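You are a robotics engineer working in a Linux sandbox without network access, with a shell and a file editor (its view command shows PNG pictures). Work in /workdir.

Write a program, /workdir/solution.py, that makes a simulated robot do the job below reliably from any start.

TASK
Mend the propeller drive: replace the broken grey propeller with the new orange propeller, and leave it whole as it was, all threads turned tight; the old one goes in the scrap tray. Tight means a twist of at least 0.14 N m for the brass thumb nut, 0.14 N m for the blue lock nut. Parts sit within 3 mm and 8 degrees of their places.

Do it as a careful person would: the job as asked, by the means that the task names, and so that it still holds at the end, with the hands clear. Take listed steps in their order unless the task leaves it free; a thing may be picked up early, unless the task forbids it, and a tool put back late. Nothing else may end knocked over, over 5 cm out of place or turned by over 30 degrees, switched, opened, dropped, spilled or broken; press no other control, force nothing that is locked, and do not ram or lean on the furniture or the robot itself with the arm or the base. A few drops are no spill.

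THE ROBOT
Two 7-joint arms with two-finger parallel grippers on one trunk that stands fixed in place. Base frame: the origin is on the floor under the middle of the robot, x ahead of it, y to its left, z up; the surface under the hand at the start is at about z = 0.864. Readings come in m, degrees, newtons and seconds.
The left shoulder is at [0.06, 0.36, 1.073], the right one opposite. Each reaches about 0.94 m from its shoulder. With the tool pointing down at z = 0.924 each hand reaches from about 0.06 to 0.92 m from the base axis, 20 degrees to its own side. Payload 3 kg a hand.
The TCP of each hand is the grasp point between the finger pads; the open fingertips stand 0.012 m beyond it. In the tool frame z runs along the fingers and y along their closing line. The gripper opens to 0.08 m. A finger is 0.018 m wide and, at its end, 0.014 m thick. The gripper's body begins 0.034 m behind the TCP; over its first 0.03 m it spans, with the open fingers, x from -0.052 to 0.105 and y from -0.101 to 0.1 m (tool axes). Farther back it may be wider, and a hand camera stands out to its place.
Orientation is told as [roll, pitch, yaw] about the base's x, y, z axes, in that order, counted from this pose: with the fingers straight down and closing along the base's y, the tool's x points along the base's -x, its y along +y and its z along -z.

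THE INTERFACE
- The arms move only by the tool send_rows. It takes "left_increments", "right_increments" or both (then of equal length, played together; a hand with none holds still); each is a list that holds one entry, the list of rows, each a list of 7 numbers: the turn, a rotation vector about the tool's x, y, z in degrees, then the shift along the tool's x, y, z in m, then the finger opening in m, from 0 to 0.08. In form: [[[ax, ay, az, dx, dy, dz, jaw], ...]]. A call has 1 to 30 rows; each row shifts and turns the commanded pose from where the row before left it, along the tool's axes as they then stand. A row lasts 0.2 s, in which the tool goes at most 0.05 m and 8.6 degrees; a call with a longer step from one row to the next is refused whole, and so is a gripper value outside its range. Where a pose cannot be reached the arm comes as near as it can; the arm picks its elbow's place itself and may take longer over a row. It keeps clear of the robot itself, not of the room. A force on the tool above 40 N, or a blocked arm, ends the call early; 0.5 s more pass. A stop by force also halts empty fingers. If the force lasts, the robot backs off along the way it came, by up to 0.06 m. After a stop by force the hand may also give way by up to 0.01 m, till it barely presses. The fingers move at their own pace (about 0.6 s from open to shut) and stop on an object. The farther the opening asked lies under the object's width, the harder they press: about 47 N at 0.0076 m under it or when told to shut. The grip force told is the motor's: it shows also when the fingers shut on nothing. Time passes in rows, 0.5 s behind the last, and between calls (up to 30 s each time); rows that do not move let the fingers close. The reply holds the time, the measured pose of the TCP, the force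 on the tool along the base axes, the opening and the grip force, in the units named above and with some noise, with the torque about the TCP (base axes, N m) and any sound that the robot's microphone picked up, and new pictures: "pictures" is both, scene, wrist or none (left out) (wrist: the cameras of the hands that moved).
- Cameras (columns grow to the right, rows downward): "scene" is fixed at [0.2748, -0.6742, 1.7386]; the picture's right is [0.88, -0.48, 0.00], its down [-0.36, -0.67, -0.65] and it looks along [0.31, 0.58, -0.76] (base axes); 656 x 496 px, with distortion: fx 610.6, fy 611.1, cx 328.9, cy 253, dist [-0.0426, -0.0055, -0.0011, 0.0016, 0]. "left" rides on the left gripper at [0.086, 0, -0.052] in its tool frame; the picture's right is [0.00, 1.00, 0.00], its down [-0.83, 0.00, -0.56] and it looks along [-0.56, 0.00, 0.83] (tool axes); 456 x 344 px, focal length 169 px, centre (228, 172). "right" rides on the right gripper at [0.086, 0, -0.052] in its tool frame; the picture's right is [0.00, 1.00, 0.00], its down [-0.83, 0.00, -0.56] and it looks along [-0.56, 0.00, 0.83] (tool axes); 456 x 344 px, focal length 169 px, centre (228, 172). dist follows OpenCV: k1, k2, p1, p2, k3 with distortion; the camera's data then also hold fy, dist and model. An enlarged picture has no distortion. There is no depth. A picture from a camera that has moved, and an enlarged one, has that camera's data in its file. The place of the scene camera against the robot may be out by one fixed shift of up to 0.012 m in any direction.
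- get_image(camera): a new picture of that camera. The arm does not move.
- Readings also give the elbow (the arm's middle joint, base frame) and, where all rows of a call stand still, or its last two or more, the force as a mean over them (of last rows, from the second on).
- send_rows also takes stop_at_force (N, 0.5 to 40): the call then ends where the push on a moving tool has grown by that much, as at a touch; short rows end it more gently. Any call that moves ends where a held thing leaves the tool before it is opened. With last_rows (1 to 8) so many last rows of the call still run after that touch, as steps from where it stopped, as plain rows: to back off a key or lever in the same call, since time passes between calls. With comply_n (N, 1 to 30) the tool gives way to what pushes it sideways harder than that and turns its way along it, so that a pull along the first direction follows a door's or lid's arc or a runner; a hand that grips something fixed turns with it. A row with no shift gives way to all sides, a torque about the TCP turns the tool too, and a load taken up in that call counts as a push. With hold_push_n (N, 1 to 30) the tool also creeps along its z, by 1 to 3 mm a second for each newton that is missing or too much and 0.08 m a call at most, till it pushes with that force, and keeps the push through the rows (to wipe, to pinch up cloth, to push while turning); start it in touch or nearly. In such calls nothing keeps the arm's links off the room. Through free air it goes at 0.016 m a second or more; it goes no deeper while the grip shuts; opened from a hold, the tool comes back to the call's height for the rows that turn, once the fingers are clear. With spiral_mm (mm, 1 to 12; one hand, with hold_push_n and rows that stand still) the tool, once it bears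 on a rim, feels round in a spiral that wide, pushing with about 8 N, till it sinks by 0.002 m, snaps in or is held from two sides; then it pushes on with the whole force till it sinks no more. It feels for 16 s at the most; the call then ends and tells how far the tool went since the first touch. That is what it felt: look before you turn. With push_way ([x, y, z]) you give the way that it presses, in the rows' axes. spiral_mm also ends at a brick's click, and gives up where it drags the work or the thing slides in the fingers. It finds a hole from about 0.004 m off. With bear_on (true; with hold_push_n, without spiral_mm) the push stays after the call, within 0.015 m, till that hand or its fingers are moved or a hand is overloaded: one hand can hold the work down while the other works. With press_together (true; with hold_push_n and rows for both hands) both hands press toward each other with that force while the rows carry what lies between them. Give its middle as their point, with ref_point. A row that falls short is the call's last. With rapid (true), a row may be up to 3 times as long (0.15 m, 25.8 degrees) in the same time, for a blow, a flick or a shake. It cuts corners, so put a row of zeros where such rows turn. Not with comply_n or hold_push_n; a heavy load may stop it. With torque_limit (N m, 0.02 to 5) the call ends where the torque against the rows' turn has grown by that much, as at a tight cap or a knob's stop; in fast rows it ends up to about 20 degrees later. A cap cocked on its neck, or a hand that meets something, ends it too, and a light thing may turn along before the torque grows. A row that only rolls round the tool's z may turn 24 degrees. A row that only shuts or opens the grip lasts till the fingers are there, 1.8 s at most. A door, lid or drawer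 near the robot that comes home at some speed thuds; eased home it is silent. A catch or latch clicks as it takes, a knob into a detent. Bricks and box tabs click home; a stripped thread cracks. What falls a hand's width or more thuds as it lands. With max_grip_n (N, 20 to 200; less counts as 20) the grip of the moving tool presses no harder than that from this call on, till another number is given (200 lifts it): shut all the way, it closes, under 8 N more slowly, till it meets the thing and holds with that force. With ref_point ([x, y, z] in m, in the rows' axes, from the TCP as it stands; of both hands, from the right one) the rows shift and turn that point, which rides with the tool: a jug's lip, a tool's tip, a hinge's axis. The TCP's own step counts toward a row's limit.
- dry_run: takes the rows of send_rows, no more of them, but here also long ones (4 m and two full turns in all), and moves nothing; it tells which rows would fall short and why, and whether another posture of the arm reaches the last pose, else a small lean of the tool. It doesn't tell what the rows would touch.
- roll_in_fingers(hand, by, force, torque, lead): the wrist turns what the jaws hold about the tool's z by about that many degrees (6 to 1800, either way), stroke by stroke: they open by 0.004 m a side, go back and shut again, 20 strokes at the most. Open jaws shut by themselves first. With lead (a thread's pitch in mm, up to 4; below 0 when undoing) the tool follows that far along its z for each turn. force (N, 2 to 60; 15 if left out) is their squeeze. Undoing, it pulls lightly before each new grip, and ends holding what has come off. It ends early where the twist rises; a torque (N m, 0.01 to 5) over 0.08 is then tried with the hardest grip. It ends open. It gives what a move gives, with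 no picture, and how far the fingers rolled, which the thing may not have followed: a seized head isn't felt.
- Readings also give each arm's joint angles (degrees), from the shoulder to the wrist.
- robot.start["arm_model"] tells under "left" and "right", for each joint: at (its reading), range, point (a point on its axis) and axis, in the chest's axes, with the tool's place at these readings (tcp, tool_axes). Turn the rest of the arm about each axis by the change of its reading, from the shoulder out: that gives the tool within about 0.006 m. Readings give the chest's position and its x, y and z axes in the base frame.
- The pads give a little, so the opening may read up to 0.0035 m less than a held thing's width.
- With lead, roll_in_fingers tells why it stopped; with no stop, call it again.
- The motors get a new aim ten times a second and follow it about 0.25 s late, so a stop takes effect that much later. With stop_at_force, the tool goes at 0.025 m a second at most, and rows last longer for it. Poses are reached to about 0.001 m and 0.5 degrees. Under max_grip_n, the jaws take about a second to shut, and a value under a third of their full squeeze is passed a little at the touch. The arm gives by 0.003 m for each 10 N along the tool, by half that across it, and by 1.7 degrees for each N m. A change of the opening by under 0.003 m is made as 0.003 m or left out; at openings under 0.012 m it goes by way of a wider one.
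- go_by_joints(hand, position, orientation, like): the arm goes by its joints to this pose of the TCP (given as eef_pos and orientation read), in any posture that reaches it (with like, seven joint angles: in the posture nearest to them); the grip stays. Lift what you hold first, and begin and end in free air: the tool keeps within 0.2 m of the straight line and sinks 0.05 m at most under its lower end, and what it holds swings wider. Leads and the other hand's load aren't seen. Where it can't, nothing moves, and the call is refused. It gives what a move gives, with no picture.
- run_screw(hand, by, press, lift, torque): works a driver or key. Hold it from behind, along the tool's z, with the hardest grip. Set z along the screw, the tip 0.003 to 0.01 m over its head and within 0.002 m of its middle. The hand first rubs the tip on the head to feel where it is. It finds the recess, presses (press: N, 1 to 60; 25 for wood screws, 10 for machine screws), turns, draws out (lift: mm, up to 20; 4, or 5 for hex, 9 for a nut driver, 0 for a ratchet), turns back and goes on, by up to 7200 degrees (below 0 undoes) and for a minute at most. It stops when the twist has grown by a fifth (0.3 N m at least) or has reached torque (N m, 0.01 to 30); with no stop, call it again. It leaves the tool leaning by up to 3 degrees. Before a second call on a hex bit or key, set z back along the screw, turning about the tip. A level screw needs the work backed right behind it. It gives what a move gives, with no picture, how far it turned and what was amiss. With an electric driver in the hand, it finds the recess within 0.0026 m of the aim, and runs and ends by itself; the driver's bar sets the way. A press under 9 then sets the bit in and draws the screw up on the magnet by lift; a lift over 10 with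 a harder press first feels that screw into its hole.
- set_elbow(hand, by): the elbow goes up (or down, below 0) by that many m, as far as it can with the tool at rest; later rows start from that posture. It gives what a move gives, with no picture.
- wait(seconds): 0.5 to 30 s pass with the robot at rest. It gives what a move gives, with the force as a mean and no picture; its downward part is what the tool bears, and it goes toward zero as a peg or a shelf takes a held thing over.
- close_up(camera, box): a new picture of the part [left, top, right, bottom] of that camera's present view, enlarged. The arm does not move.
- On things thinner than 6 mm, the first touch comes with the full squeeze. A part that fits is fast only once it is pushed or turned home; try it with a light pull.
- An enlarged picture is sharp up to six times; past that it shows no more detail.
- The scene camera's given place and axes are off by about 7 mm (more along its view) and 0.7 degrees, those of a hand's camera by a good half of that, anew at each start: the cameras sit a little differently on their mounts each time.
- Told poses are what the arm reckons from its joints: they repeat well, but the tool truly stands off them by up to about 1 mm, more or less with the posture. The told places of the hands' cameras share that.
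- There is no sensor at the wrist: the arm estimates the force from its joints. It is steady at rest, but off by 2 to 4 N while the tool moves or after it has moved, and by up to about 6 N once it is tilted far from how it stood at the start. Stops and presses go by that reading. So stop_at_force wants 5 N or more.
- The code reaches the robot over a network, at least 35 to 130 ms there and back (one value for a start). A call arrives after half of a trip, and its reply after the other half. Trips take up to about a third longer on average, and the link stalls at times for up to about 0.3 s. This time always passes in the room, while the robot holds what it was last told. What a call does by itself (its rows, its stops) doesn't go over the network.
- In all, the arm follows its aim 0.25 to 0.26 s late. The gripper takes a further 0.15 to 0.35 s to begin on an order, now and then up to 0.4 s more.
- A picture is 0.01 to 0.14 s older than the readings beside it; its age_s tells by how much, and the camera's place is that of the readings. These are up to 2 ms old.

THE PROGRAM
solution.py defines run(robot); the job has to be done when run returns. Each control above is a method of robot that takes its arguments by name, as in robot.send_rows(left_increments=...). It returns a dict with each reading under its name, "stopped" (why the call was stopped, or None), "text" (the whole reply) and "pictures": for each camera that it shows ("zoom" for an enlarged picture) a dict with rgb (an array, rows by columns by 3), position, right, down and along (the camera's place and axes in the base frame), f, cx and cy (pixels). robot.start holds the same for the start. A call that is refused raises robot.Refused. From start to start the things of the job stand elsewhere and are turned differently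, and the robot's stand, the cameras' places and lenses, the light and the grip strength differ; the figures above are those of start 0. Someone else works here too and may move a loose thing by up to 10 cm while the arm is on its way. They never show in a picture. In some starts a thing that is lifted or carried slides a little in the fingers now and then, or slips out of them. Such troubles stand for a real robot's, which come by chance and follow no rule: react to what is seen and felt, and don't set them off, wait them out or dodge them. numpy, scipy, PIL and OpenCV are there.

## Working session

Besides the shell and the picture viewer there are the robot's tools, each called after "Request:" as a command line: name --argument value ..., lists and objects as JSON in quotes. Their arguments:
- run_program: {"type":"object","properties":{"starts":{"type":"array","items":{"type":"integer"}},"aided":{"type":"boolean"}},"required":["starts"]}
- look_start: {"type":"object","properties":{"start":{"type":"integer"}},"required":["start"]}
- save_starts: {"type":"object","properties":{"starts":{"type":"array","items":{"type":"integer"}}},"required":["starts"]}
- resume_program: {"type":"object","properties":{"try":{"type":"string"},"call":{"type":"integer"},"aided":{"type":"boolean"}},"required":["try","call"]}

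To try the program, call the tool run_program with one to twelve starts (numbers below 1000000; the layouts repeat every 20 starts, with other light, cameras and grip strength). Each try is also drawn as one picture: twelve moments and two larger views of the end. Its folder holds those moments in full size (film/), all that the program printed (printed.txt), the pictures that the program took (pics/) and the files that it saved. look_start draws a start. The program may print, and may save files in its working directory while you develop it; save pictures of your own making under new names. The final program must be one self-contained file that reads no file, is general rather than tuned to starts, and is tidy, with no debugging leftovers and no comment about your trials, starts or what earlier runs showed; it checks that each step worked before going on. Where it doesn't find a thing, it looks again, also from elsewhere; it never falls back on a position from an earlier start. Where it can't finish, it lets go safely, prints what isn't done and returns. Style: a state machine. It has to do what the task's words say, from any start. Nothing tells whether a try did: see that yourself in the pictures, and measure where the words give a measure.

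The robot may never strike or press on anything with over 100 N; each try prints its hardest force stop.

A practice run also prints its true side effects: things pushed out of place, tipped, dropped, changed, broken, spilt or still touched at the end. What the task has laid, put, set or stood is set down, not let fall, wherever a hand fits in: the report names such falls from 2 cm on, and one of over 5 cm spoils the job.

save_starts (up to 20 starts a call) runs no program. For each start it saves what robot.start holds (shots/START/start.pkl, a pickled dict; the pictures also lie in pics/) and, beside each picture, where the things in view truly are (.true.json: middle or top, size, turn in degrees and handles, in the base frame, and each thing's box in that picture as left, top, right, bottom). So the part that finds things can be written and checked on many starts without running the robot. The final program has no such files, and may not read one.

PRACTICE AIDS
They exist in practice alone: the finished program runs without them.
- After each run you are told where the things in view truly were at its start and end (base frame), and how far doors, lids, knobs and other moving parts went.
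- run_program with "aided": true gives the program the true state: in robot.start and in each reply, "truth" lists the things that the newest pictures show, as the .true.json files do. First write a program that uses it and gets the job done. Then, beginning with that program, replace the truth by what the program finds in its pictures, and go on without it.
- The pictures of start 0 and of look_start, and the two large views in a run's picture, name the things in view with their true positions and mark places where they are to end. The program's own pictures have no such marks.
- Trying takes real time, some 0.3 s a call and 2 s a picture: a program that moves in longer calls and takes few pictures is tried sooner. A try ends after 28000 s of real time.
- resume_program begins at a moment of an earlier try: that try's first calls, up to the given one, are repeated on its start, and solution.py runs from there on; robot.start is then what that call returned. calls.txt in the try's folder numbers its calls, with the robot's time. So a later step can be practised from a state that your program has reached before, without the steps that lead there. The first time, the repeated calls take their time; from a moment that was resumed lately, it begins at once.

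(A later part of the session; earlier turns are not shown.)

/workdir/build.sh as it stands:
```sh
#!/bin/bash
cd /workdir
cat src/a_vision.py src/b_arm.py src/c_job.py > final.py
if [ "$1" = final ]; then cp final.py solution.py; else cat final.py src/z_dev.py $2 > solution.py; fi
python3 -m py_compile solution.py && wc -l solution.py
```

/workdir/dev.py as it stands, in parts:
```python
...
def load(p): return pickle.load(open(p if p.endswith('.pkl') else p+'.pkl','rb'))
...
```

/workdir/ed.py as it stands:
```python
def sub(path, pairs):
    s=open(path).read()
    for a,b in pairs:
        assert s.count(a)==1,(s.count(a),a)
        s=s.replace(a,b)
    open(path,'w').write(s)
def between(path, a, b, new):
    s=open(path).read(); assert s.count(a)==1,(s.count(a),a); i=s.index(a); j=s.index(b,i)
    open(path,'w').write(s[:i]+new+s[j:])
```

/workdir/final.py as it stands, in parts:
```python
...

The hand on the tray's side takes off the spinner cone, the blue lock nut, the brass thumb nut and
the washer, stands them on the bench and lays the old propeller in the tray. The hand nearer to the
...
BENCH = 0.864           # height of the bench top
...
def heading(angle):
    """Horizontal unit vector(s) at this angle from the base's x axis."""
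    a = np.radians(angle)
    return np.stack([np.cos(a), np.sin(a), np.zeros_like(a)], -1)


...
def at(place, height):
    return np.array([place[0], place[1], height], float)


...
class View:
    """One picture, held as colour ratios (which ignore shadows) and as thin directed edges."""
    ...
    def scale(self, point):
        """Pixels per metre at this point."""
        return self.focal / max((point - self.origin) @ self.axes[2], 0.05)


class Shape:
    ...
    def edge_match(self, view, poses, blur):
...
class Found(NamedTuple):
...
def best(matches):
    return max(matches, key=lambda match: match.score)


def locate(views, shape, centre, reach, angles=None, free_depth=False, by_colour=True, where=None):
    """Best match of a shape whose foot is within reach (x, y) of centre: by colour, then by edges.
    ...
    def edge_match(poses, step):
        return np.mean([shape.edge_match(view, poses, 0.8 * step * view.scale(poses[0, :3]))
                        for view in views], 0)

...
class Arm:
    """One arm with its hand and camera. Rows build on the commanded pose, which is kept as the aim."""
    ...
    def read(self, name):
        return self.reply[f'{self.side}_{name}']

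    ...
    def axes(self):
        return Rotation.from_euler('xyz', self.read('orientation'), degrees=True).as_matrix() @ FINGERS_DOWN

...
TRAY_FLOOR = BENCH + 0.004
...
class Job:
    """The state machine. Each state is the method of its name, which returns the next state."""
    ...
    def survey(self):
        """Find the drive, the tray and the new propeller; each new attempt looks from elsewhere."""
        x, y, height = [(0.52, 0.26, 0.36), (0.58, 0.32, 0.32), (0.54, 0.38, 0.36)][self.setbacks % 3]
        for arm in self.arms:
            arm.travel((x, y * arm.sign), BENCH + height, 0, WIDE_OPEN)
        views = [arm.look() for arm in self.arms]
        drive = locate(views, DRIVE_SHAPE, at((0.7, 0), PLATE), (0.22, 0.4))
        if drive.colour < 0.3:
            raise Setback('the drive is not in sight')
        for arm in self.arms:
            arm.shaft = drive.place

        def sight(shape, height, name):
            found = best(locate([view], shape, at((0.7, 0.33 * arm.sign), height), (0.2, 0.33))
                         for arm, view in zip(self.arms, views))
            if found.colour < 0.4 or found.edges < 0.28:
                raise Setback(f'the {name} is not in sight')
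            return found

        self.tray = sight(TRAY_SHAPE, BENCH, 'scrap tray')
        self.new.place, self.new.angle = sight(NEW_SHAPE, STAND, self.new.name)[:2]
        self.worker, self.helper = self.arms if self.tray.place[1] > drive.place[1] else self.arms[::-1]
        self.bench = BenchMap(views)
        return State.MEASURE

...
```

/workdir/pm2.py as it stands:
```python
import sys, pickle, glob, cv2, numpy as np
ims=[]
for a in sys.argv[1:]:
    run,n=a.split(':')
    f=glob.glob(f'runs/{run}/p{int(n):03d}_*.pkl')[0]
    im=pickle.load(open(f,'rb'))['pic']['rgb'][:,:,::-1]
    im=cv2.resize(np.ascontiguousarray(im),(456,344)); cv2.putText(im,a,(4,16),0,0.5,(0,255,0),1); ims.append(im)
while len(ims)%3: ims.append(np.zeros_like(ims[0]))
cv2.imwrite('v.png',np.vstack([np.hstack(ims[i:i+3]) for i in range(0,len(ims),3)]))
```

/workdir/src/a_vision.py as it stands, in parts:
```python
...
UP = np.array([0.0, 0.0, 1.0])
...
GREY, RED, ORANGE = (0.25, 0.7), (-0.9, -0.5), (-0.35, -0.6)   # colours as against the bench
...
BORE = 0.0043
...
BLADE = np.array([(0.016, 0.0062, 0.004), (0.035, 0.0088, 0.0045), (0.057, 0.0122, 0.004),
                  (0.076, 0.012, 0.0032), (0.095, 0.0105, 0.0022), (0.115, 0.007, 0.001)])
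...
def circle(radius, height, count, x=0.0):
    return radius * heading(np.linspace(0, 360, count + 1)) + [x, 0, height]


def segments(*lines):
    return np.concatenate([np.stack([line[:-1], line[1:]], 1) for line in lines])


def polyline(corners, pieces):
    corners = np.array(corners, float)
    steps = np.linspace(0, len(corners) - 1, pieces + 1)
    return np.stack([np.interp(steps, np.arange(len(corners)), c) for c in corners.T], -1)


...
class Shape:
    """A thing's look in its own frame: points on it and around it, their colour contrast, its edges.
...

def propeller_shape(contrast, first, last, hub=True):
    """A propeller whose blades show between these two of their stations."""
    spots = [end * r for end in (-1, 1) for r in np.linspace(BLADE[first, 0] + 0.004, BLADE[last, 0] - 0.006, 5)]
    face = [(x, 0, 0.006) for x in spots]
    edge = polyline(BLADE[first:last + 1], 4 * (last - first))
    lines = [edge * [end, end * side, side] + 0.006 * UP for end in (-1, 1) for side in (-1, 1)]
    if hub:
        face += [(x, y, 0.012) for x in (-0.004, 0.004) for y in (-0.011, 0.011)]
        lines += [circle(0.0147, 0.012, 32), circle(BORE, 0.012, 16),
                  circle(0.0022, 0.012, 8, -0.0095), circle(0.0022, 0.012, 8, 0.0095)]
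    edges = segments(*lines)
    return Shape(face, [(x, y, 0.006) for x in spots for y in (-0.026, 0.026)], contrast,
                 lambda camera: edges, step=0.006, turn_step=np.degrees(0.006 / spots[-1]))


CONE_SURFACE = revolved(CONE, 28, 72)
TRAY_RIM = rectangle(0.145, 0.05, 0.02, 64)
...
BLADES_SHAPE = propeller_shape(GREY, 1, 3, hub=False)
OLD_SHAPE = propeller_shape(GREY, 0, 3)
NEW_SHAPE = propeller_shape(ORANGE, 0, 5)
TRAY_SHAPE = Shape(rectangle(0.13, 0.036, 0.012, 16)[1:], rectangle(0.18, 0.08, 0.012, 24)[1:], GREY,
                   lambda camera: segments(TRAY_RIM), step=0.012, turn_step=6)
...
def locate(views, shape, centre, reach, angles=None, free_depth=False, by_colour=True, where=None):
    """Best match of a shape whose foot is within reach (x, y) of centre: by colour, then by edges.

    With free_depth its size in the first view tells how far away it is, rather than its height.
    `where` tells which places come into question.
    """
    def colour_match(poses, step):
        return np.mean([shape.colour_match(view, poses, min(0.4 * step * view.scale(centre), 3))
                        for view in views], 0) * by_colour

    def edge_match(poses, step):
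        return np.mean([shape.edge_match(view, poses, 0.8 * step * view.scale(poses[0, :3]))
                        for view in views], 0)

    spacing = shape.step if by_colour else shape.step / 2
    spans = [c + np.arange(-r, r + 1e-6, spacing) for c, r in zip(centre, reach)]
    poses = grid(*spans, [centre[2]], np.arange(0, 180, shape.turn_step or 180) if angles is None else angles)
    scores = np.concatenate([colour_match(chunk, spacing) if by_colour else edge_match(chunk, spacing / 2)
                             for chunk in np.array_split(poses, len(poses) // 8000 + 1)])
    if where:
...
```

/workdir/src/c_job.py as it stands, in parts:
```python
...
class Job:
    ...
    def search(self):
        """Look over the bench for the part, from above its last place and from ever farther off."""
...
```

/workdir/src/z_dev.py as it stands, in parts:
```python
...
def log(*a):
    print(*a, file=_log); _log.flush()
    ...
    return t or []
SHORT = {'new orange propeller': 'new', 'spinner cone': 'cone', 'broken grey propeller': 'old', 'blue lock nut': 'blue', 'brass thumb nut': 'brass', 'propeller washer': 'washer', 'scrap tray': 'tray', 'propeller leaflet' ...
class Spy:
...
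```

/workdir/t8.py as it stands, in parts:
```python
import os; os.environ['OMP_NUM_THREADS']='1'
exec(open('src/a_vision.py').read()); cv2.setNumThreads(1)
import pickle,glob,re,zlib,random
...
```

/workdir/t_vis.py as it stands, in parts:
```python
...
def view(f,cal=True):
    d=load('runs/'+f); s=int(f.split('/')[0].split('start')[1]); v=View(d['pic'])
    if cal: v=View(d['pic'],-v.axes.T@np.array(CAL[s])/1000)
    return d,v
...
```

View /workdir/v.png

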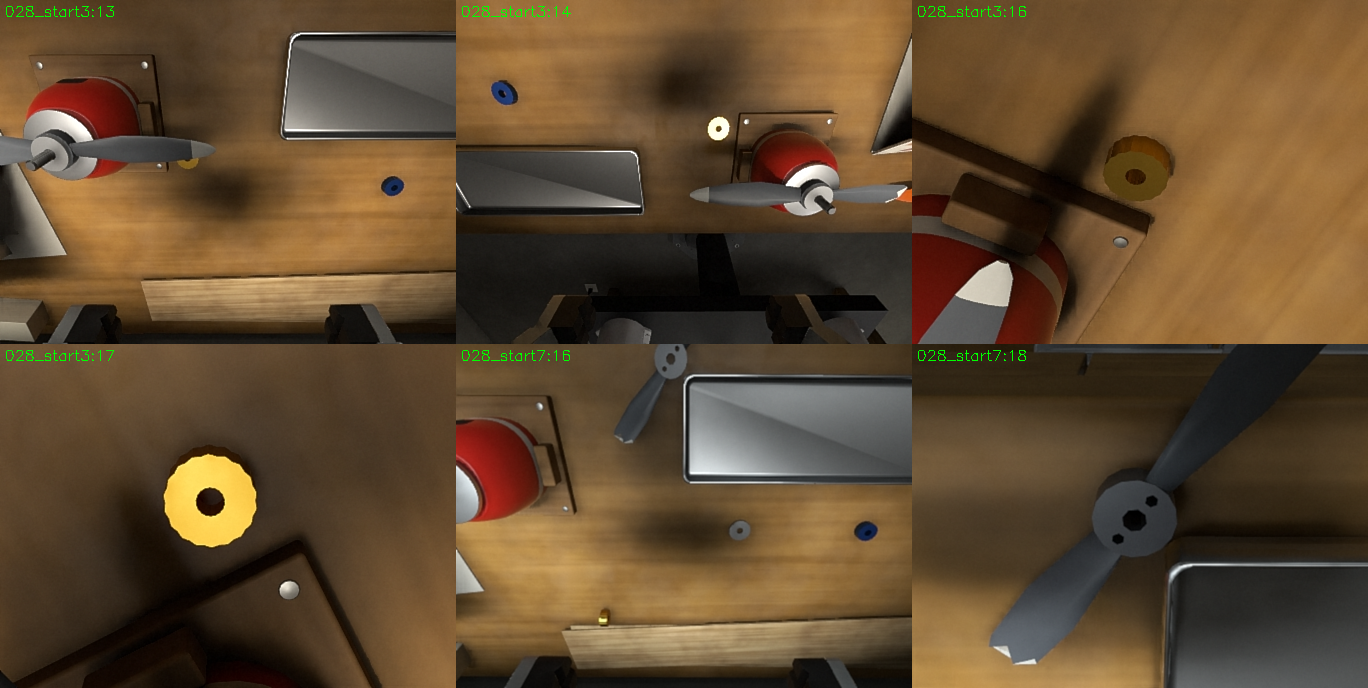

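```bash
cd /workdir && n=$(grep -n "STATE park washer" runs/028_start0/log.txt | tail -3 | head -1 | cut -d: -f1); sed -n "$((n-24)),$((n+14))p" runs/028_start0/log.txt | cut -c1-190; echo ==4; n=$(grep -n "bench is not felt" runs/028_start4/log.txt | head -1 | cut -d: -f1); sed -n "$((n-30)),$((n+22))p" runs/028_start4/log.txt | grep -v "TRUE \(tray\|cone\|new\|leaf\)" | sed -E 's/ F\[[^]]*\]//; s/ J[-0-9\/]*//' | cut -c1-170
```

```text
  #446 close_up left p054_search_washer
     LOCATE ring[0.25 0.7 ] [0.6846 0.227  0.868 ] ang 0.0 col 0.00 edge 0.25
     LYING [0.6706 0.2195 0.868 ] ang 91.0 col 0.00 edge 0.59 -> True True
STATE pick_up washer call 446
  #447 t732 send l n4 p[0.6904, 0.2412, 1.1444] o[-0.1, 0.2, -89.4] F[2.6, -2.5, 1.1] w0.0427 g0 J23/15/-15/88/4/77/-81  
  #448 t733 send l n2 p[0.6704, 0.22, 1.0819] o[0.0, 0.2, -88.8] F[1.0, -0.8, 0.7] w0.0427 g0 J28/14/-17/100/4/67/-79  
  #449 close_up left p055_pick_up_washer
     LOCATE ring[0.25 0.7 ] [0.6818 0.2228 0.868 ] ang 0.0 col 0.00 edge 0.28
     LYING [0.6906 0.2383 0.868 ] ang 0.5 col 0.00 edge 0.57 -> True True
  #450 t736 send l n1 p[0.691, 0.2384, 1.0809] o[-0.1, 0.2, -94.1] F[0.8, -2.0, -0.3] w0.0427 g0 J26/17/-17/95/5/69/-86  
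  #451 close_up left p056_pick_up_washer
     LOCATE ring[0.25 0.7 ] [0.6799 0.2213 0.868 ] ang 0.0 col 0.00 edge 0.28
     LYING [0.6953 0.2388 0.868 ] ang 0.2 col -0.00 edge 0.63 -> True True
     POSTURE [0.695 0.239 0.886] [-90.   0.] room -0.004
     POSTURE [0.695 0.245 0.886] [-90.   0.] room -0.002
  #452 t740 send l n1 p[0.695, 0.2447, 1.0812] o[0.0, 0.2, -89.7] F[0.8, -1.7, 0.4] w0.0467 g0 J25/18/-17/95/5/69/-83  
  #453 t746 send l n28 p[0.6956, 0.2444, 0.9464] o[-0.1, 0.2, -89.7] F[1.4, -1.3, 1.7] w0.0467 g0 J25/25/-17/104/9/52/-85 {'stop_at_force': 5} 
  #454 t749 send l n12 p[0.6955, 0.2443, 0.8865] o[-0.1, 0.2, -89.7] F[0.7, -0.9, 1.1] w0.0467 g0 J24/31/-15/105/10/46/-86 {'stop_at_force': 5} 
  #455 t751 send l n1 p[0.6956, 0.2445, 0.8867] o[0.0, 0.2, -89.6] F[0.8, -0.9, 1.5] w0.0027 g47 J24/31/-15/105/10/46/-86 {'max_grip_n': 200} 
        TRUE old [0.647, 0.381, 0.874] -90.0 0
        TRUE tray [0.646, 0.36, 0.875] -90.0 0
  #456 t752 send l n4 p[0.6955, 0.2446, 0.9119] o[-0.1, -0.4, -89.7] F[1.0, -1.6, -2.6] w0.0027 g47 J24/28/-15/105/10/48/-86  
        TRUE old [0.647, 0.381, 0.894] -90.0 2
        TRUE tray [0.646, 0.36, 0.895] -90.0 2
STATE park washer call 456
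     POSTURE [0.776 0.284 0.877] [-120.    0.] room 0.005
  #457 t756 send l n15 p[0.695, 0.2447, 1.053] o[0.1, 0.2, -89.7] F[0.8, -1.2, -2.6] w0.0027 g47 J24/18/-16/98/5/65/-83  
        TRUE old [0.647, 0.38, 1.031] -90.0 4
        TRUE tray [0.646, 0.359, 1.033] -90.0 4
  #458 t757 send l n1 p[0.6952, 0.2446, 1.0533] o[0.1, 0.1, -89.6] F[0.9, -1.2, -2.7] w0.0027 g47 J24/18/-16/97/5/65/-83  
  #459 t758 send l n2 p[0.6947, 0.2446, 1.0531] o[-0.1, -0.2, -119.5] F[-0.6, -2.1, -2.7] w0.0027 g47 J22/18/-14/97/5/65/-112  
        TRUE old [0.72, 0.387, 1.03] -119.0 4
        TRUE tray [0.709, 0.368, 1.032] -120.0 4
  #460 t758 send l n1 p[0.6948, 0.2446, 1.053] o[-0.1, -0.2, -119.5] F[-0.4, -2.1, -2.8] w0.0027 g47 J22/18/-14/97/5/65/-112  
        TRUE tray [0.709, 0.368, 1.032] -119.0 4
  #461 t760 send l n6 p[0.7781, 0.2847, 0.8991] o[-0.3, 1.2, -119.6] F[1.4, -0.8, 9.0] w0.0027 g47 J16/42/-13/83/9/56/-118  
        TRUE blue [0.763, 0.339, 0.87] 52.0 2
        TRUE old [0.803, 0.428, 0.881] -119.0 3
        TRUE tray [0.793, 0.409, 0.883] -119.0 3
==4
     POSTURE [ 0.569 -0.065  0.884] [-215.   40.] room -0.002
     POSTURE [ 0.569 -0.065  0.884] [-215.   40.] room -0.002
  #368 t564 send l n3 p[0.5705, -0.0662, 1.0824] o[0.2, 0.0, 179.8] w0.0435 g0  
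  #369 t565 send l n2 p[0.5704, -0.0661, 1.0817] o[0.1, 0.1, 144.7] w0.0474 g0  
  #370 t567 send l n6 p[0.5358, -0.045, 1.083] o[-3.4, 40.0, 143.7] w0.0474 g0  
  #371 t573 send l n30 p[0.5352, -0.0453, 0.9343] o[-3.4, 40.0, 143.3] w0.0474 g0 {'stop_at_force': 5} 
  #372 t574 send l n1 p[0.5358, -0.0456, 0.9298] o[-3.4, 40.0, 143.3] w0.0474 g0 {'stop_at_force': 5} 
  #373 t577 send l n13 p[0.569, -0.0652, 0.8833] o[-3.4, 39.9, 143.3] w0.0474 g0 {'stop_at_force': 5} 
  #374 t579 send l n1 p[0.5691, -0.0651, 0.8833] o[-3.4, 39.9, 143.3] w0.0286 g46 {'max_grip_n': 200} 
  #375 t581 send l n9 p[0.5357, -0.0456, 0.9293] o[-3.4, 39.9, 143.3] w0.0286 g46  
STATE park new propeller call 375
     POSTURE [0.608 0.568 0.878] [90. 40.] room 0.005
  #376 t584 send l n13 p[0.5357, -0.0454, 1.0549] o[0.0, 40.0, 144.9] w0.0286 g47  
  #377 t586 send l n6 p[0.535, -0.046, 1.0548] o[-0.1, -0.2, 144.6] w0.0286 g46  
  #378 t590 send l n13 p[0.5354, -0.0455, 1.0543] o[-0.2, -0.1, 89.5] w0.0286 g46  
  #379 t591 send l n1 p[0.5353, -0.0457, 1.0552] o[-0.2, -0.2, 90.0] w0.0286 g46  
  #380 t594 send l n13 p[0.6089, 0.5683, 1.0556] o[-0.2, -0.1, 90.0] w0.0286 g46  
  #381 t596 send l n6 p[0.6093, 0.5678, 1.0558] o[0.1, 39.9, 89.8] w0.0286 g46  
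  #382 t598 send l n8 p[0.6086, 0.5678, 0.8959] o[0.2, 39.9, 89.9] w0.0284 g46  
  #383 t599 send l n15 p[0.6087, 0.5676, 0.8947] o[0.2, 39.9, 89.9] w0.0284 g46 {'stop_at_force': 5} ['stopped in row 3 (left hand): TOUCH']
  #384 t600 send l n15 p[0.6087, 0.5677, 0.8947] o[0.2, 39.9, 89.9] w0.0284 g45 {'stop_at_force': 5} ['stopped in row 3 (left hand): TOUCH']
SETBACK the bench is not felt
STATE recover new propeller call 384
  #385 t602 send l n6 p[0.6088, 0.6066, 0.941] o[0.1, 39.8, 89.9] w0.0284 g46  
  #386 t606 send l n15 p[0.6086, 0.6063, 1.0817] o[0.2, 39.8, 89.9] w0.0284 g46  
  #387 t606 send r n1 p[0.4991, -0.3397, 1.2241] o[0.0, -0.1, 0.1] w0.0439 g0  
STATE park new propeller call 387
     POSTURE [0.568 0.296 0.878] [90. 40.] room -0.005
  #388 t608 send l n6 p[0.6085, 0.6075, 1.0539] o[0.0, 0.1, 90.1] w0.0284 g46  
  #389 t609 send l n1 p[0.6088, 0.6062, 1.0548] o[0.0, 0.2, 90.1] w0.0284 g46  
  #390 t611 send l n7 p[0.5681, 0.2957, 1.0537] o[0.0, -0.1, 89.8] w0.0281 g46  
  #391 t613 send l n6 p[0.5681, 0.2957, 1.0539] o[0.0, 40.0, 89.8] w0.0281 g46  
  #392 t615 send l n9 p[0.5681, 0.2955, 0.8939] o[0.0, 39.9, 89.7] w0.0281 g46  
        TRUE old [0.647, 0.376, 0.874] -89.0 0
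  #393 t617 send l n14 p[0.5684, 0.2961, 0.8874] o[-0.1, 39.9, 89.8] w0.0281 g46 {'stop_at_force': 5} ['stopped in row 5 (left hand): TOUCH']
```

```bash
cd /workdir && cat > drops.py <<'E'
import sys,glob,re
SH={'new':'new','spinner':'cone','old':'old','blue':'blue','brass':'brass','washer':'washer'}
for f in sorted(sum([glob.glob(f'runs/{a}*/log.txt') for a in sys.argv[1:]],[]),key=lambda f:(f[5:8],int(re.search(r'start(\d+)',f)[1]))):
    L=open(f).read().split('\n'); 
    for i,l in enumerate(L):
        m=re.match(r'SETBACK the (\w+).* slipped',l)
        if not m: continue
        k=SH[m[1]]; st=[x for x in L[:i] if x.startswith('STATE')][-1].split()[1]
        p=re.search(r' p\[(.*?)\]',[x for x in L[:i] if ' send ' in x][-1])[1]
        true=None; seq=[]; first=True
        for x in L[max(0,i-8):]:
            if x.startswith('        TRUE '+k) and first: true=x.strip()[6+len(k):]
            if x is l or x==l and not seq: seq.append(''); continue
            if not seq: continue
            if x.startswith('STATE'):
                s=x.split()[1]
                if s in('pick_up','next_step','give_up','seat','take_off'): first=False
                if s in('next_step','give_up','mount','scrap','clear'): seq.append(s); break
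                if s!='recover': seq.append(s[:4])
            if x.startswith('SETBACK'):
                seq.append('!'+x.split(' ',2)[2][-18:].replace(' ','_'))
                if 'slipped' in x: break
        print(f[5:-8],k,st,'@',' '.join('%.2f'%float(v) for v in p.split(',')),'->',true,' '.join(seq[:9]), seq[-1] if len(seq)>9 else '')
E
python3 drops.py 028 | cut -c1-220
```

```text
028_start0 blue park @ 0.76 0.36 0.90 -> [0.763, 0.339, 0.869] 52.0 0  sear next_step 
028_start0 washer park @ 0.75 0.17 1.02 -> [0.734, 0.136, 0.866] -89.0 0  sear pick park next_step 
028_start0 washer mount @ 0.69 0.05 1.05 -> [0.968, -0.503, 0.014] -1.0 90  sear pick !s_not_where_it_was sear pick !s_not_where_it_was sear pick give_up
028_start0 washer give_up @ 0.56 0.28 0.90 -> None  clear 
028_start1 blue park @ 0.76 0.36 0.90 -> [0.763, 0.345, 0.869] 52.0 0  sear next_step 
028_start1 washer park @ 0.77 0.23 0.97 -> [0.761, 0.2, 0.866] -90.0 0  sear pick park !out_of_the_fingers 
028_start1 washer park @ 0.76 0.20 0.97 -> [0.762, 0.2, 0.866] -90.0 0  sear pick park !out_of_the_fingers 
028_start1 washer park @ 0.76 0.53 0.89 -> [0.755, 0.534, 0.866] -90.0 0  sear next_step 
028_start2 blue park @ 0.77 0.26 0.97 -> [0.776, 0.243, 0.869] 52.0 0  sear next_step 
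028_start2 brass park @ 0.77 0.22 0.97 -> [0.771, 0.203, 0.869] 52.0 0  sear pick park next_step 
028_start2 washer park @ 0.73 0.12 1.02 -> [0.712, 0.122, 0.866] 90.0 180  sear next_step 
028_start2 old scrap @ 0.65 0.32 0.92 -> [0.649, 0.307, 0.879] -89.0 14  sear give_up 
028_start3 blue park @ 0.73 0.13 1.02 -> [0.735, 0.161, 0.869] 55.0 0  sear pick park next_step 
028_start3 brass park @ 0.74 0.15 1.02 -> [0.719, 0.108, 0.869] 54.0 0  sear pick !s_not_where_it_was sear pick !s_not_where_it_was sear pick give_up
028_start4 cone park @ 0.77 0.49 0.94 -> [0.767, 0.362, 0.901] -90.0 0  sear pick park next_step 
028_start4 brass take_off @ 0.67 0.02 1.05 -> None  take park !out_of_the_fingers 
028_start4 brass park @ 0.77 0.21 0.97 -> [0.765, 0.193, 0.869] 62.0 0  sear pick park next_step 
028_start4 washer park @ 0.76 0.23 0.95 -> [0.767, 0.202, 0.866] -90.0 0  sear pick park !out_of_the_fingers 
028_start4 washer park @ 0.72 0.55 0.91 -> [0.753, 0.527, 0.877] -90.0 0  sear next_step 
028_start4 new mount @ 0.67 0.02 1.05 -> [0.569, -0.065, 0.87] -36.0 1  sear pick park !bench_is_not_felt park pick park pick mount
028_start4 washer park @ 0.76 0.54 0.89 -> [0.768, 0.569, 0.866] 88.0 0  give_up 
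028_start5 blue park @ 0.76 0.27 0.90 -> [0.764, 0.252, 0.869] 54.0 0  sear next_step 
028_start5 brass park @ 0.76 0.13 0.97 -> [0.775, 0.144, 0.869] 53.0 0  sear pick park next_step 
028_start5 old scrap @ 0.65 0.22 0.92 -> [0.654, 0.218, 0.883] -87.0 26  sear give_up 
028_start6 washer park @ 0.69 0.06 1.05 -> [0.779, 0.078, 0.866] -106.0 0  sear pick park !out_of_the_fingers 
028_start6 washer park @ 0.78 0.08 0.99 -> [0.778, 0.078, 0.866] -97.0 0  sear pick park next_step 
028_start6 old scrap @ 0.65 0.32 0.92 -> [0.648, 0.301, 0.88] -88.0 15  sear give_up 
028_start7 brass park @ 0.71 0.08 1.02 -> [0.908, 0.092, 0.878] -2.0 90  sear next_step 
028_start7 old scrap @ 0.66 0.22 0.99 -> [0.57, 0.215, 0.87] -39.0 180  sear pick !_the_old_propeller sear pick !_the_old_propeller sear pick give_up
028_start8 brass park @ 0.76 0.17 0.98 -> [0.749, 0.153, 0.869] 50.0 0  sear pick park !out_of_the_fingers 
028_start8 brass park @ 0.77 0.27 0.90 -> [0.771, 0.208, 0.869] 61.0 0  sear pick park !out_of_the_fingers 
028_start8 brass park @ 0.77 0.37 0.90 -> [0.771, 0.336, 0.869] 61.0 0  sear next_step 
028_start8 old scrap @ 0.65 0.26 0.92 -> [0.661, 0.26, 0.884] -86.0 27  sear give_up 
028_start9 blue park @ 0.76 0.18 0.97 -> [0.753, 0.174, 0.869] 53.0 0  sear pick park next_step 
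028_start9 brass park @ 0.75 0.17 0.99 -> [0.742, 0.141, 0.869] 52.0 0  sear pick park !out_of_the_fingers 
028_start9 brass park @ 0.76 0.15 1.05 -> [0.746, 0.151, 0.878] -84.0 90  sear pick park pick park next_step 
028_start9 washer park @ 0.75 0.16 1.02 -> [0.726, 0.123, 0.866] -90.0 0  sear pick !_missed_the_washer sear pick !_missed_the_washer sear pick give_up
028_start10 washer park @ 0.77 0.20 0.97 -> [0.763, 0.179, 0.866] -90.0 0  sear pick park !out_of_the_fingers 
028_start10 washer park @ 0.76 0.18 0.99 -> [0.765, 0.181, 0.866] -90.0 0  sear pick park pick park !s_not_where_it_was sear pick next_step
028_start10 old scrap @ 0.66 0.22 1.00 -> [0.66, 0.234, 0.889] -89.0 11  sear pick park pick scrap 
028_start11 blue park @ 0.76 0.29 0.92 -> [0.77, 0.291, 0.869] 54.0 0  sear next_step 
028_start11 brass park @ 0.76 0.27 0.96 -> [0.765, 0.235, 0.869] 52.0 0  sear next_step 
028_start11 old scrap @ 0.65 0.27 0.92 -> [0.66, 0.26, 0.884] -82.0 28  sear give_up 
```

```bash
cd /workdir && n=$(grep -n "STATE pick_up washer" runs/028_start4/log.txt | sed -n 2p | cut -d: -f1); sed -n "$n,\$p" runs/028_start4/log.txt | grep -v "TRUE \(tray\|new\|leaf\)" | sed -E 's/ F\[[^]]*\]//' | cut -c1-190 | grep -v "^STATE rec" | awk 'NR<75' ; grep -n "TRUE cone" runs/028_start4/log.txt | tail -8
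```

```text
STATE pick_up washer call 460
  #461 t733 send l n3 p[0.6748, 0.0193, 1.0818] o[-0.2, 0.0, -90.1] w0.0156 g0 J163/-61/-95/73/-61/94/-34  
  #462 t734 send l n4 p[0.6752, 0.0193, 1.0815] o[0.0, 0.0, 0.2] w0.0427 g0 J164/-53/-104/74/-51/89/53  
  #463 t737 send l n11 p[0.7599, 0.5264, 1.0832] o[-0.3, 0.0, -0.2] w0.0427 g0 J125/-57/-103/67/-55/92/9  
  #464 t738 send l n3 p[0.7602, 0.5257, 0.9697] o[0.0, 0.0, 0.0] w0.0427 g0 J122/-63/-107/78/-60/81/13  
  #465 close_up left p040_pick_up_washer
     LOCATE ring[0.25 0.7 ] [0.7603 0.5278 0.864 ] ang 0.0 col 0.85 edge 0.32
     LYING [0.7501 0.528  0.864 ] ang 190.6 col 0.88 edge 0.43 -> True True
     POSTURE [0.75  0.528 0.882] [-59.  40.] room -0.003
     POSTURE [0.753 0.523 0.882] [-59.  40.] room -0.003
  #466 t742 send l n4 p[0.7603, 0.5265, 1.0824] o[-0.1, -0.1, -0.1] w0.0427 g0 J125/-57/-103/67/-55/92/10  
  #467 t744 send l n3 p[0.76, 0.5257, 1.0817] o[-0.1, -0.1, -59.9] w0.0466 g0 J125/-61/-98/67/-60/95/-49  
  #468 t746 send l n6 p[0.7714, 0.4919, 1.0821] o[-0.1, 36.8, -59.6] w0.0466 g0 J165/-68/-113/27/-92/121/-62  ['left hand out of reach, approached as far as the arm can: row 6 (row 6: joint 
SETBACK the left arm does not reach its aim
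  #469 t746 send l n1 p[0.7714, 0.4919, 1.0821] o[0.0, 36.9, -59.6] w0.0466 g0 J164/-67/-113/27/-92/122/-62  
  #470 t748 send l n5 p[0.7719, 0.4906, 1.1023] o[0.0, 0.2, -59.8] w0.0466 g0 J130/-67/-88/62/-70/102/-46  
  #471 t749 send l n3 p[0.7717, 0.4918, 1.1015] o[0.1, 0.1, 0.1] w0.0466 g0 J130/-64/-93/62/-65/100/13  
  #472 t752 send l n7 p[0.5, 0.341, 1.224] o[-0.1, -0.1, -0.3] w0.0466 g0 J93/-60/-53/114/-46/105/44  
  #473 t756 go_b l n0 p[0.5011, 0.3399, 1.2243] o[0.2, -0.2, -0.2] w0.0466 g0 J-8/-22/9/119/3/83/-0 {'hand': 'left', 'position': [0.5, 0.34, 1.224], 'orientation': [0, 0, 0], 'like': [5.8, -
  #474 t756 send r n1 p[0.4989, -0.3396, 1.2239] o[0.0, -0.1, 0.1] w0.0439 g0 J-8/-22/9/119/3/83/-0  
  #475 t757 send l n1 p[0.5012, 0.3398, 1.2243] o[-0.2, 0.0, -0.2] w0.0466 g0 J-8/-22/9/118/3/83/-1  
STATE search washer call 475
  #476 t760 send l n6 p[0.6874, 0.5278, 1.1429] o[-0.3, 0.3, 0.2] w0.0796 g0 J-15/17/0/86/0/78/-15  
  #477 close_up left p041_search_washer
     LOCATE ring[0.25 0.7 ] [0.7589 0.5273 0.864 ] ang 0.0 col 0.81 edge 0.49
  #478 close_up left p042_search_washer
     LOCATE ring[0.25 0.7 ] [0.7601 0.5271 0.864 ] ang 0.0 col 0.81 edge 0.52
     LYING [0.7503 0.5268 0.864 ] ang 14.3 col 0.81 edge 0.41 -> True False
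STATE pick_up washer call 478
  #479 t765 send l n4 p[0.7589, 0.5276, 0.9684] o[-0.2, 0.0, 0.3] w0.0796 g0 J-14/36/0/82/0/62/-13  
  #480 close_up left p043_pick_up_washer
     LOCATE ring[0.25 0.7 ] [0.7592 0.5269 0.864 ] ang 0.0 col 0.83 edge 0.34
     LYING [0.7494 0.5275 0.864 ] ang 201.0 col 0.78 edge 0.40 -> True True
     POSTURE [0.749 0.527 0.882] [91. 40.] room -0.003
     POSTURE [0.749 0.533 0.882] [91. 40.] room -0.003
  #481 t769 send l n4 p[0.7589, 0.5273, 1.0811] o[-0.2, 0.0, 0.3] w0.0796 g0 J-14/32/0/71/0/77/-13  
  #482 t770 send l n4 p[0.7588, 0.5275, 1.0812] o[-0.1, 0.1, 91.2] w0.0466 g0 J-4/33/-13/71/7/77/74  
  #483 t773 send l n6 p[0.7482, 0.572, 1.0817] o[0.2, 39.9, 91.4] w0.0466 g0 J-27/49/-2/46/37/103/66  
  #484 t780 send l n30 p[0.7481, 0.5732, 0.9324] o[0.2, 39.9, 91.4] w0.0466 g0 J-25/52/-2/61/37/88/56 {'stop_at_force': 5} 
  #485 t781 send l n1 p[0.7485, 0.5728, 0.9284] o[0.2, 39.9, 91.3] w0.0466 g0 J-25/53/-2/61/37/87/56 {'stop_at_force': 5} 
  #486 t784 send l n12 p[0.7491, 0.5336, 0.8822] o[0.2, 39.9, 91.4] w0.0466 g0 J-22/52/-1/69/38/79/54 {'stop_at_force': 5} 
  #487 t786 send l n1 p[0.7492, 0.5336, 0.8822] o[0.2, 39.9, 91.0] w0.0262 g46 J-22/52/-1/69/38/80/54 {'max_grip_n': 200} 
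        TRUE washer [0.749, 0.527, 0.878] -90.0 0
        TRUE brass [0.749, 0.528, 0.87] 62.0 0
  #488 t788 send l n9 p[0.7479, 0.5728, 0.9276] o[0.2, 39.9, 91.0] w0.0262 g46 J-26/53/-2/61/37/87/55  
        TRUE washer [0.748, 0.566, 0.923] -90.0 0
        TRUE brass [0.748, 0.567, 0.915] 62.0 0
STATE park washer call 488
     POSTURE [0.772 0.456 0.877] [90. 40.] room -0.008
  #489 t791 send l n13 p[0.748, 0.5723, 1.0526] o[0.3, 39.9, 91.0] w0.0262 g46 J-27/49/-1/51/36/99/63  
        TRUE washer [0.748, 0.566, 1.048] -90.0 0
        TRUE brass [0.748, 0.567, 1.04] 62.0 0
  #490 t793 send l n6 p[0.7483, 0.5719, 1.0527] o[-0.3, -0.1, 91.0] w0.0262 g46 J-7/33/-14/74/8/73/70  
        TRUE washer [0.748, 0.57, 1.045] -89.0 40
        TRUE brass [0.748, 0.576, 1.04] 56.0 40
  #491 t794 send l n1 p[0.7485, 0.572, 1.0525] o[0.1, -0.3, 90.0] w0.0262 g46 J-7/34/-14/74/8/73/69  
        TRUE washer [0.748, 0.57, 1.045] -91.0 40
        TRUE brass [0.748, 0.576, 1.039] 54.0 40
  #492 t795 send l n3 p[0.7718, 0.4565, 1.0528] o[0.1, -0.2, 90.0] w0.0262 g46 J1/33/-12/75/6/73/79  
        TRUE washer [0.772, 0.455, 1.045] -91.0 40
        TRUE brass [0.772, 0.461, 1.04] 54.0 40
  #493 t797 send l n6 p[0.7717, 0.4561, 1.0525] o[0.0, 40.0, 89.9] w0.0262 g46 J-18/41/0/64/38/89/67  
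        TRUE washer [0.772, 0.45, 1.048] -91.0 0
        TRUE brass [0.772, 0.451, 1.04] 61.0 0
  #494 t799 send l n9 p[0.7717, 0.4566, 0.8929] o[-0.2, 40.0, 89.8] w0.0262 g46 J-17/50/0/71/39/76/57  
        TRUE washer [0.772, 0.45, 0.889] -91.0 0
        TRUE brass [0.772, 0.451, 0.881] 61.0 0
        TRUE blue [0.764, 0.452, 0.87] 52.0 0
  #495 t800 send l n14 p[0.7716, 0.4565, 0.8929] o[-0.1, 40.0, 89.8] w0.0262 g46 J-17/50/0/71/39/76/57 {'stop_at_force': 5} ['stopped in row 3 (left hand): TOUCH']
        TRUE blue [0.764, 0.451, 0.87] 52.0 0
  #496 t802 send l n14 p[0.7716, 0.4565, 0.8929] o[-0.1, 40.0, 89.8] w0.0262 g47 J-17/50/0/71/39/76/57 {'stop_at_force': 5} ['stopped in row 3 (left hand): TOUCH']
        TRUE blue [0.764, 0.452, 0.87] 52.0 0
SETBACK the bench is not felt
  #497 t803 send l n6 p[0.7714, 0.4953, 0.9393] o[-0.2, 40.0, 89.8] w0.0262 g45 J-20/50/-0/65/38/83/59  
47:        TRUE cone [0.676, 0.02, 1.027] -90.0 0
49:        TRUE cone [0.676, 0.02, 1.09] -90.0 0
53:        TRUE cone [0.767, 0.362, 0.901] -90.0 0
98:        TRUE cone [0.768, 0.362, 0.901] -90.0 0
100:        TRUE cone [0.767, 0.362, 0.926] -90.0 1
104:        TRUE cone [0.66, 0.741, 0.93] -89.0 1
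106:        TRUE cone [0.66, 0.741, 0.901] -89.0 1
109:        TRUE cone [0.66, 0.741, 0.901] -89.0 0
```

```bash
cd /workdir && grep "STATE\|TRUE \(washer\|blue\|brass\)\|POSTURE\|SETB\|LYING\|LOCATE ring" runs/028_start10/log.txt | awk '/STATE park washer/{c++} c>=3' | head -48 | cut -c1-130; grep "TRUE blue" runs/028_start10/log.txt | tail -12;  grep "TRUE brass" runs/028_start10/log.txt | tail -3
```

```text
STATE park washer call 239
     POSTURE [0.772 0.468 0.877] [-135.    0.] room -0.001
        TRUE washer [0.765, 0.181, 1.042] -90.0 0
        TRUE washer [0.765, 0.181, 1.043] -90.0 0
        TRUE washer [0.766, 0.181, 1.043] -105.0 0
        TRUE washer [0.774, 0.467, 0.882] -105.0 0
        TRUE washer [0.774, 0.468, 0.877] -105.0 5
        TRUE washer [0.774, 0.468, 0.876] -105.0 8
        TRUE washer [0.775, 0.468, 0.872] -102.0 26
        TRUE blue [0.757, 0.453, 0.869] -19.0 0
     LOCATE ring[0.25 0.7 ] [0.7789 0.4693 0.864 ] ang 0.0 col 0.35 edge 0.38
     LYING [0.7725 0.4699 0.864 ] ang 4.9 col 0.56 edge 0.48 -> True True
STATE pick_up washer call 251
     LOCATE ring[0.25 0.7 ] [0.7791 0.4691 0.864 ] ang 0.0 col 0.33 edge 0.37
     LYING [0.7726 0.4697 0.864 ] ang 5.2 col 0.69 edge 0.47 -> True True
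     POSTURE [0.773 0.47  0.882] [-125.    0.] room 0.000
     POSTURE [0.773 0.47  0.882] [-125.    0.] room 0.000
        TRUE washer [0.773, 0.469, 0.873] -103.0 26
        TRUE washer [0.774, 0.469, 0.897] -103.0 26
STATE park washer call 259
     POSTURE [0.772 0.468 0.877] [-140.    0.] room -0.001
        TRUE washer [0.774, 0.469, 1.043] -103.0 26
        TRUE washer [0.774, 0.47, 1.043] -118.0 26
        TRUE washer [0.773, 0.467, 0.883] -119.0 26
        TRUE washer [0.774, 0.467, 0.873] -119.0 27
        TRUE blue [0.756, 0.454, 0.869] -19.0 0
        TRUE washer [0.773, 0.467, 0.872] -119.0 27
        TRUE blue [0.755, 0.453, 0.869] -19.0 0
     LOCATE ring[0.25 0.7 ] [0.7776 0.4678 0.864 ] ang 0.0 col 0.30 edge 0.41
     LYING [0.7719 0.4687 0.864 ] ang 176.5 col 0.51 edge 0.44 -> False False
SETBACK the washer is not where it was
STATE recover washer call 271
STATE search washer call 275
     LOCATE ring[0.25 0.7 ] [0.7597 0.453  0.864 ] ang 0.0 col 0.13 edge 0.58
     LOCATE ring[0.25 0.7 ] [0.6449 0.6513 0.864 ] ang 0.0 col 0.46 edge 0.12
     LOCATE ring[0.25 0.7 ] [0.6478 0.6471 0.864 ] ang 0.0 col 0.44 edge 0.14
     LYING [0.6404 0.642  0.864 ] ang 216.5 col 0.58 edge 0.40 -> False False
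     LOCATE ring[0.25 0.7 ] [0.6056 0.4896 0.864 ] ang 0.0 col 0.48 edge 0.12
     LOCATE ring[0.25 0.7 ] [0.6076 0.4918 0.868 ] ang 0.0 col 0.00 edge 0.22
     LYING [0.5993 0.4792 0.868 ] ang 180.2 col 0.00 edge 0.64 -> True True
STATE pick_up washer call 280
     LOCATE ring[0.25 0.7 ] [0.6181 0.4956 0.868 ] ang 0.0 col 0.00 edge 0.19
     LYING [0.6301 0.5049 0.868 ] ang 102.8 col 0.00 edge 0.54 -> True True
     LOCATE ring[0.25 0.7 ] [0.6172 0.4917 0.864 ] ang 0.0 col 0.52 edge 0.19
     LYING [0.6109 0.5038 0.864 ] ang 89.7 col 0.48 edge 0.59 -> True True
     LOCATE ring[0.25 0.7 ] [0.6194 0.4913 0.864 ] ang 0.0 col 0.52 edge 0.20
     LYING [0.6196 0.5034 0.864 ] ang 91.0 col 0.45 edge 0.66 -> True True
     POSTURE [0.62  0.503 0.882] [-89.   0.] room 0.000
        TRUE blue [0.756, 0.453, 0.869] -19.0 0
        TRUE blue [0.757, 0.453, 0.869] -19.0 0
        TRUE blue [0.756, 0.454, 0.869] -19.0 0
        TRUE blue [0.755, 0.453, 0.869] -19.0 0
        TRUE brass [0.764, 0.371, 0.869] 54.0 0
```

```bash
cd /workdir && cat > t11.py <<'E'
import sys,glob,pickle,numpy as np,os
exec(open('final.py').read())
from multiprocessing import Pool
class R:
    start={}; Refused=Exception
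Arm.__init__=lambda s,*a: None
job=Job(R())
P={'blue':(job.blue,'blue lock nut'),'brass':(job.brass,'brass thumb nut'),'washer':(job.washer,'propeller washer'),'spinner':(job.cone,'spinner cone')}
def one(f):
    k=f[:-4].split('_')[-1]
    if k not in P: return
    d=pickle.load(open(f,'rb')); pic=d['pic']
    if pic['f']<500: return
    part,name=P[k]; view=View(pic)
    t=d['truth']; t=t.get('things',t) if isinstance(t,dict) else t or []
    tr=[a for a in t if a['name']==name and 'centre' in a]
    tray=[a for a in t if a['name']=='scrap tray']
    ray=view.axes.T@np.array([*((np.array(pic['rgb'].shape[1::-1])/2-view.middle)/view.focal),1])
    h=BENCH+part.shape.face.mean(0)[2]; place=view.origin+ray*(h-view.origin[2])/ray[2]
    in_tray=abs(place[0]-0.645)<0.047 and 0.17<place[1]<0.5
    place=at(place,TRAY_FLOOR if in_tray else BENCH)
    out=[]
    for bc in ([False] if in_tray else [True,False]):
        up=locate([view],part.shape,place,(0.03,0.03),free_depth=part is job.cone,by_colour=bc); out.append(up)
    up=out[0]; near=at(place if part is job.cone else up.place,place[2])
    ly=best([locate([view],part.side_shape,near,(part.radius,)*2,[a],by_colour=not in_tray) for a in range(0,360,15)]) if up.edges<0.75 else None
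    side=None
    if ly:
        s=0.2*part.side_shape.step
        poses=np.array([[*ly.place+sd*2*part.radius*heading(ly.angle+90),ly.angle] for sd in (-1,1)])
        side=max(part.side_shape.edge_match(view,p[None],2*0.8*s*view.scale(p[:3]))[0] for p in poses)
    return f,k,in_tray,(tr[0]['centre'],tr[0].get('tilt')) if tr else None,[tuple(o) for o in out],ly and tuple(ly),side
fs=sorted(sum([glob.glob(f'runs/{r}*/p*_{s}_*.pkl') for r in sys.argv[1:] for s in('search','pick_up','park')],[]))
print(len(fs))
with Pool(2) as p: res=[r for r in p.map(one,fs,4) if r]
pickle.dump(res,open('tmp/t11.pkl','wb')); print(len(res))
E
./build.sh dev >/dev/null; time OMP_NUM_THREADS=1 python3 t11.py 024 026 027 028
```

```text
2063
Still running in the background as job /tmp/bash_jobs.1000/45c2bf0612b1 (pid 7688).
```

```bash
cd /workdir && cat > e.py <<'E'
from ed import *
# ---- vision
between('src/a_vision.py', "def propeller_shape(", "CONE_SURFACE =", '''def propeller_shape(contrast, first, last, hub=True, tilt=0):
    """A propeller whose blades show between these two of their stations; one of them may rest high."""
    spots = [end * r for end in (-1, 1) for r in np.linspace(BLADE[first, 0] + 0.004, BLADE[last, 0] - 0.006, 5)]
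    face = [(x, 0, 0) for x in spots]
    around = [(x, y, 0) for x in spots for y in (-0.026, 0.026)]
    edge = polyline(BLADE[first:last + 1], 4 * (last - first))
    lines = [edge * [end, end * side, side] for end in (-1, 1) for side in (-1, 1)]
    if hub:
        face += [(x, y, 0.006) for x in (-0.004, 0.004) for y in (-0.011, 0.011)]
        lines += [circle(0.0147, 0.006, 32), circle(BORE, 0.006, 16),
                  circle(0.0022, 0.006, 8, -0.0095), circle(0.0022, 0.006, 8, 0.0095)]
    turn = Rotation.from_euler('y', tilt, degrees=True)
    face, around, *lines = (turn.apply(points) + 0.006 * UP for points in (face, around, *lines))
    edges = segments(*lines)
    return Shape(face, around, contrast, lambda camera: edges, step=0.006, turn_step=np.degrees(0.006 / spots[-1]))


''')
sub('src/a_vision.py', [
("""OLD_SHAPE = propeller_shape(GREY, 0, 3)
NEW_SHAPE = propeller_shape(ORANGE, 0, 5)
""", ""),
("""    With free_depth its size in the first view tells how far away it is, rather than its height.
    `where` tells which places come into question.
    \"\"\"
    def colour_match(poses, step):
        return np.mean([shape.colour_match(view, poses, min(0.4 * step * view.scale(centre), 3))
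                        for view in views], 0) * by_colour
""", """    With free_depth its size in the first view tells how far away it is, rather than its height.
    `where` tells which places come into question. Unless by_colour, all colours count as middling.
    \"\"\"
    def colour_match(poses, step):
        if not by_colour:
            return np.full(len(poses), 0.48)
        return np.mean([shape.colour_match(view, poses, min(0.4 * step * view.scale(centre), 3))
                        for view in views], 0)
"""),
])
E
python3 e.py; cat /tmp/bash_jobs.1000/45c2bf0612b1/stdout; ls -la tmp/t11.pkl; ls start0/pics; python3 - <<'E'
import glob,pickle,cv2,numpy as np
fs=sorted(glob.glob('/workdir/runs/028_start4/p*_new.pkl')); print([f[-24:] for f in fs])
E
```

```text
2063
000_left.json
000_left.png
000_right.json
000_right.png
000_scene.json
000_scene.png
['rt4/p027_pick_up_new.pkl', 'rt4/p028_pick_up_new.pkl', 'art4/p029_search_new.pkl', 'rt4/p030_pick_up_new.pkl', 'rt4/p031_pick_up_new.pkl', 'start4/p032_park_new.pkl', 'start4/p033_park_new.pkl', 'rt4/p034_pick_up_new.pkl', 'rt4/p035_pick_up_new.pkl', 'start4/p036_park_new.pkl', 'start4/p037_park_new.pkl', 'rt4/p038_pick_up_new.pkl', 'rt4/p039_pick_up_new.pkl']ls: cannot access 'tmp/t11.pkl': No such file or directory
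```

```bash
cd /workdir && python3 pm2.py 028_start4:27 028_start4:29 028_start4:30 028_start4:32 028_start4:36 028_start4:38; ps aux | grep t11 | head -4
```

```text
agent     7945  0.0  0.0   4320  2676 ?        S    04:39   0:00 grep t11
```

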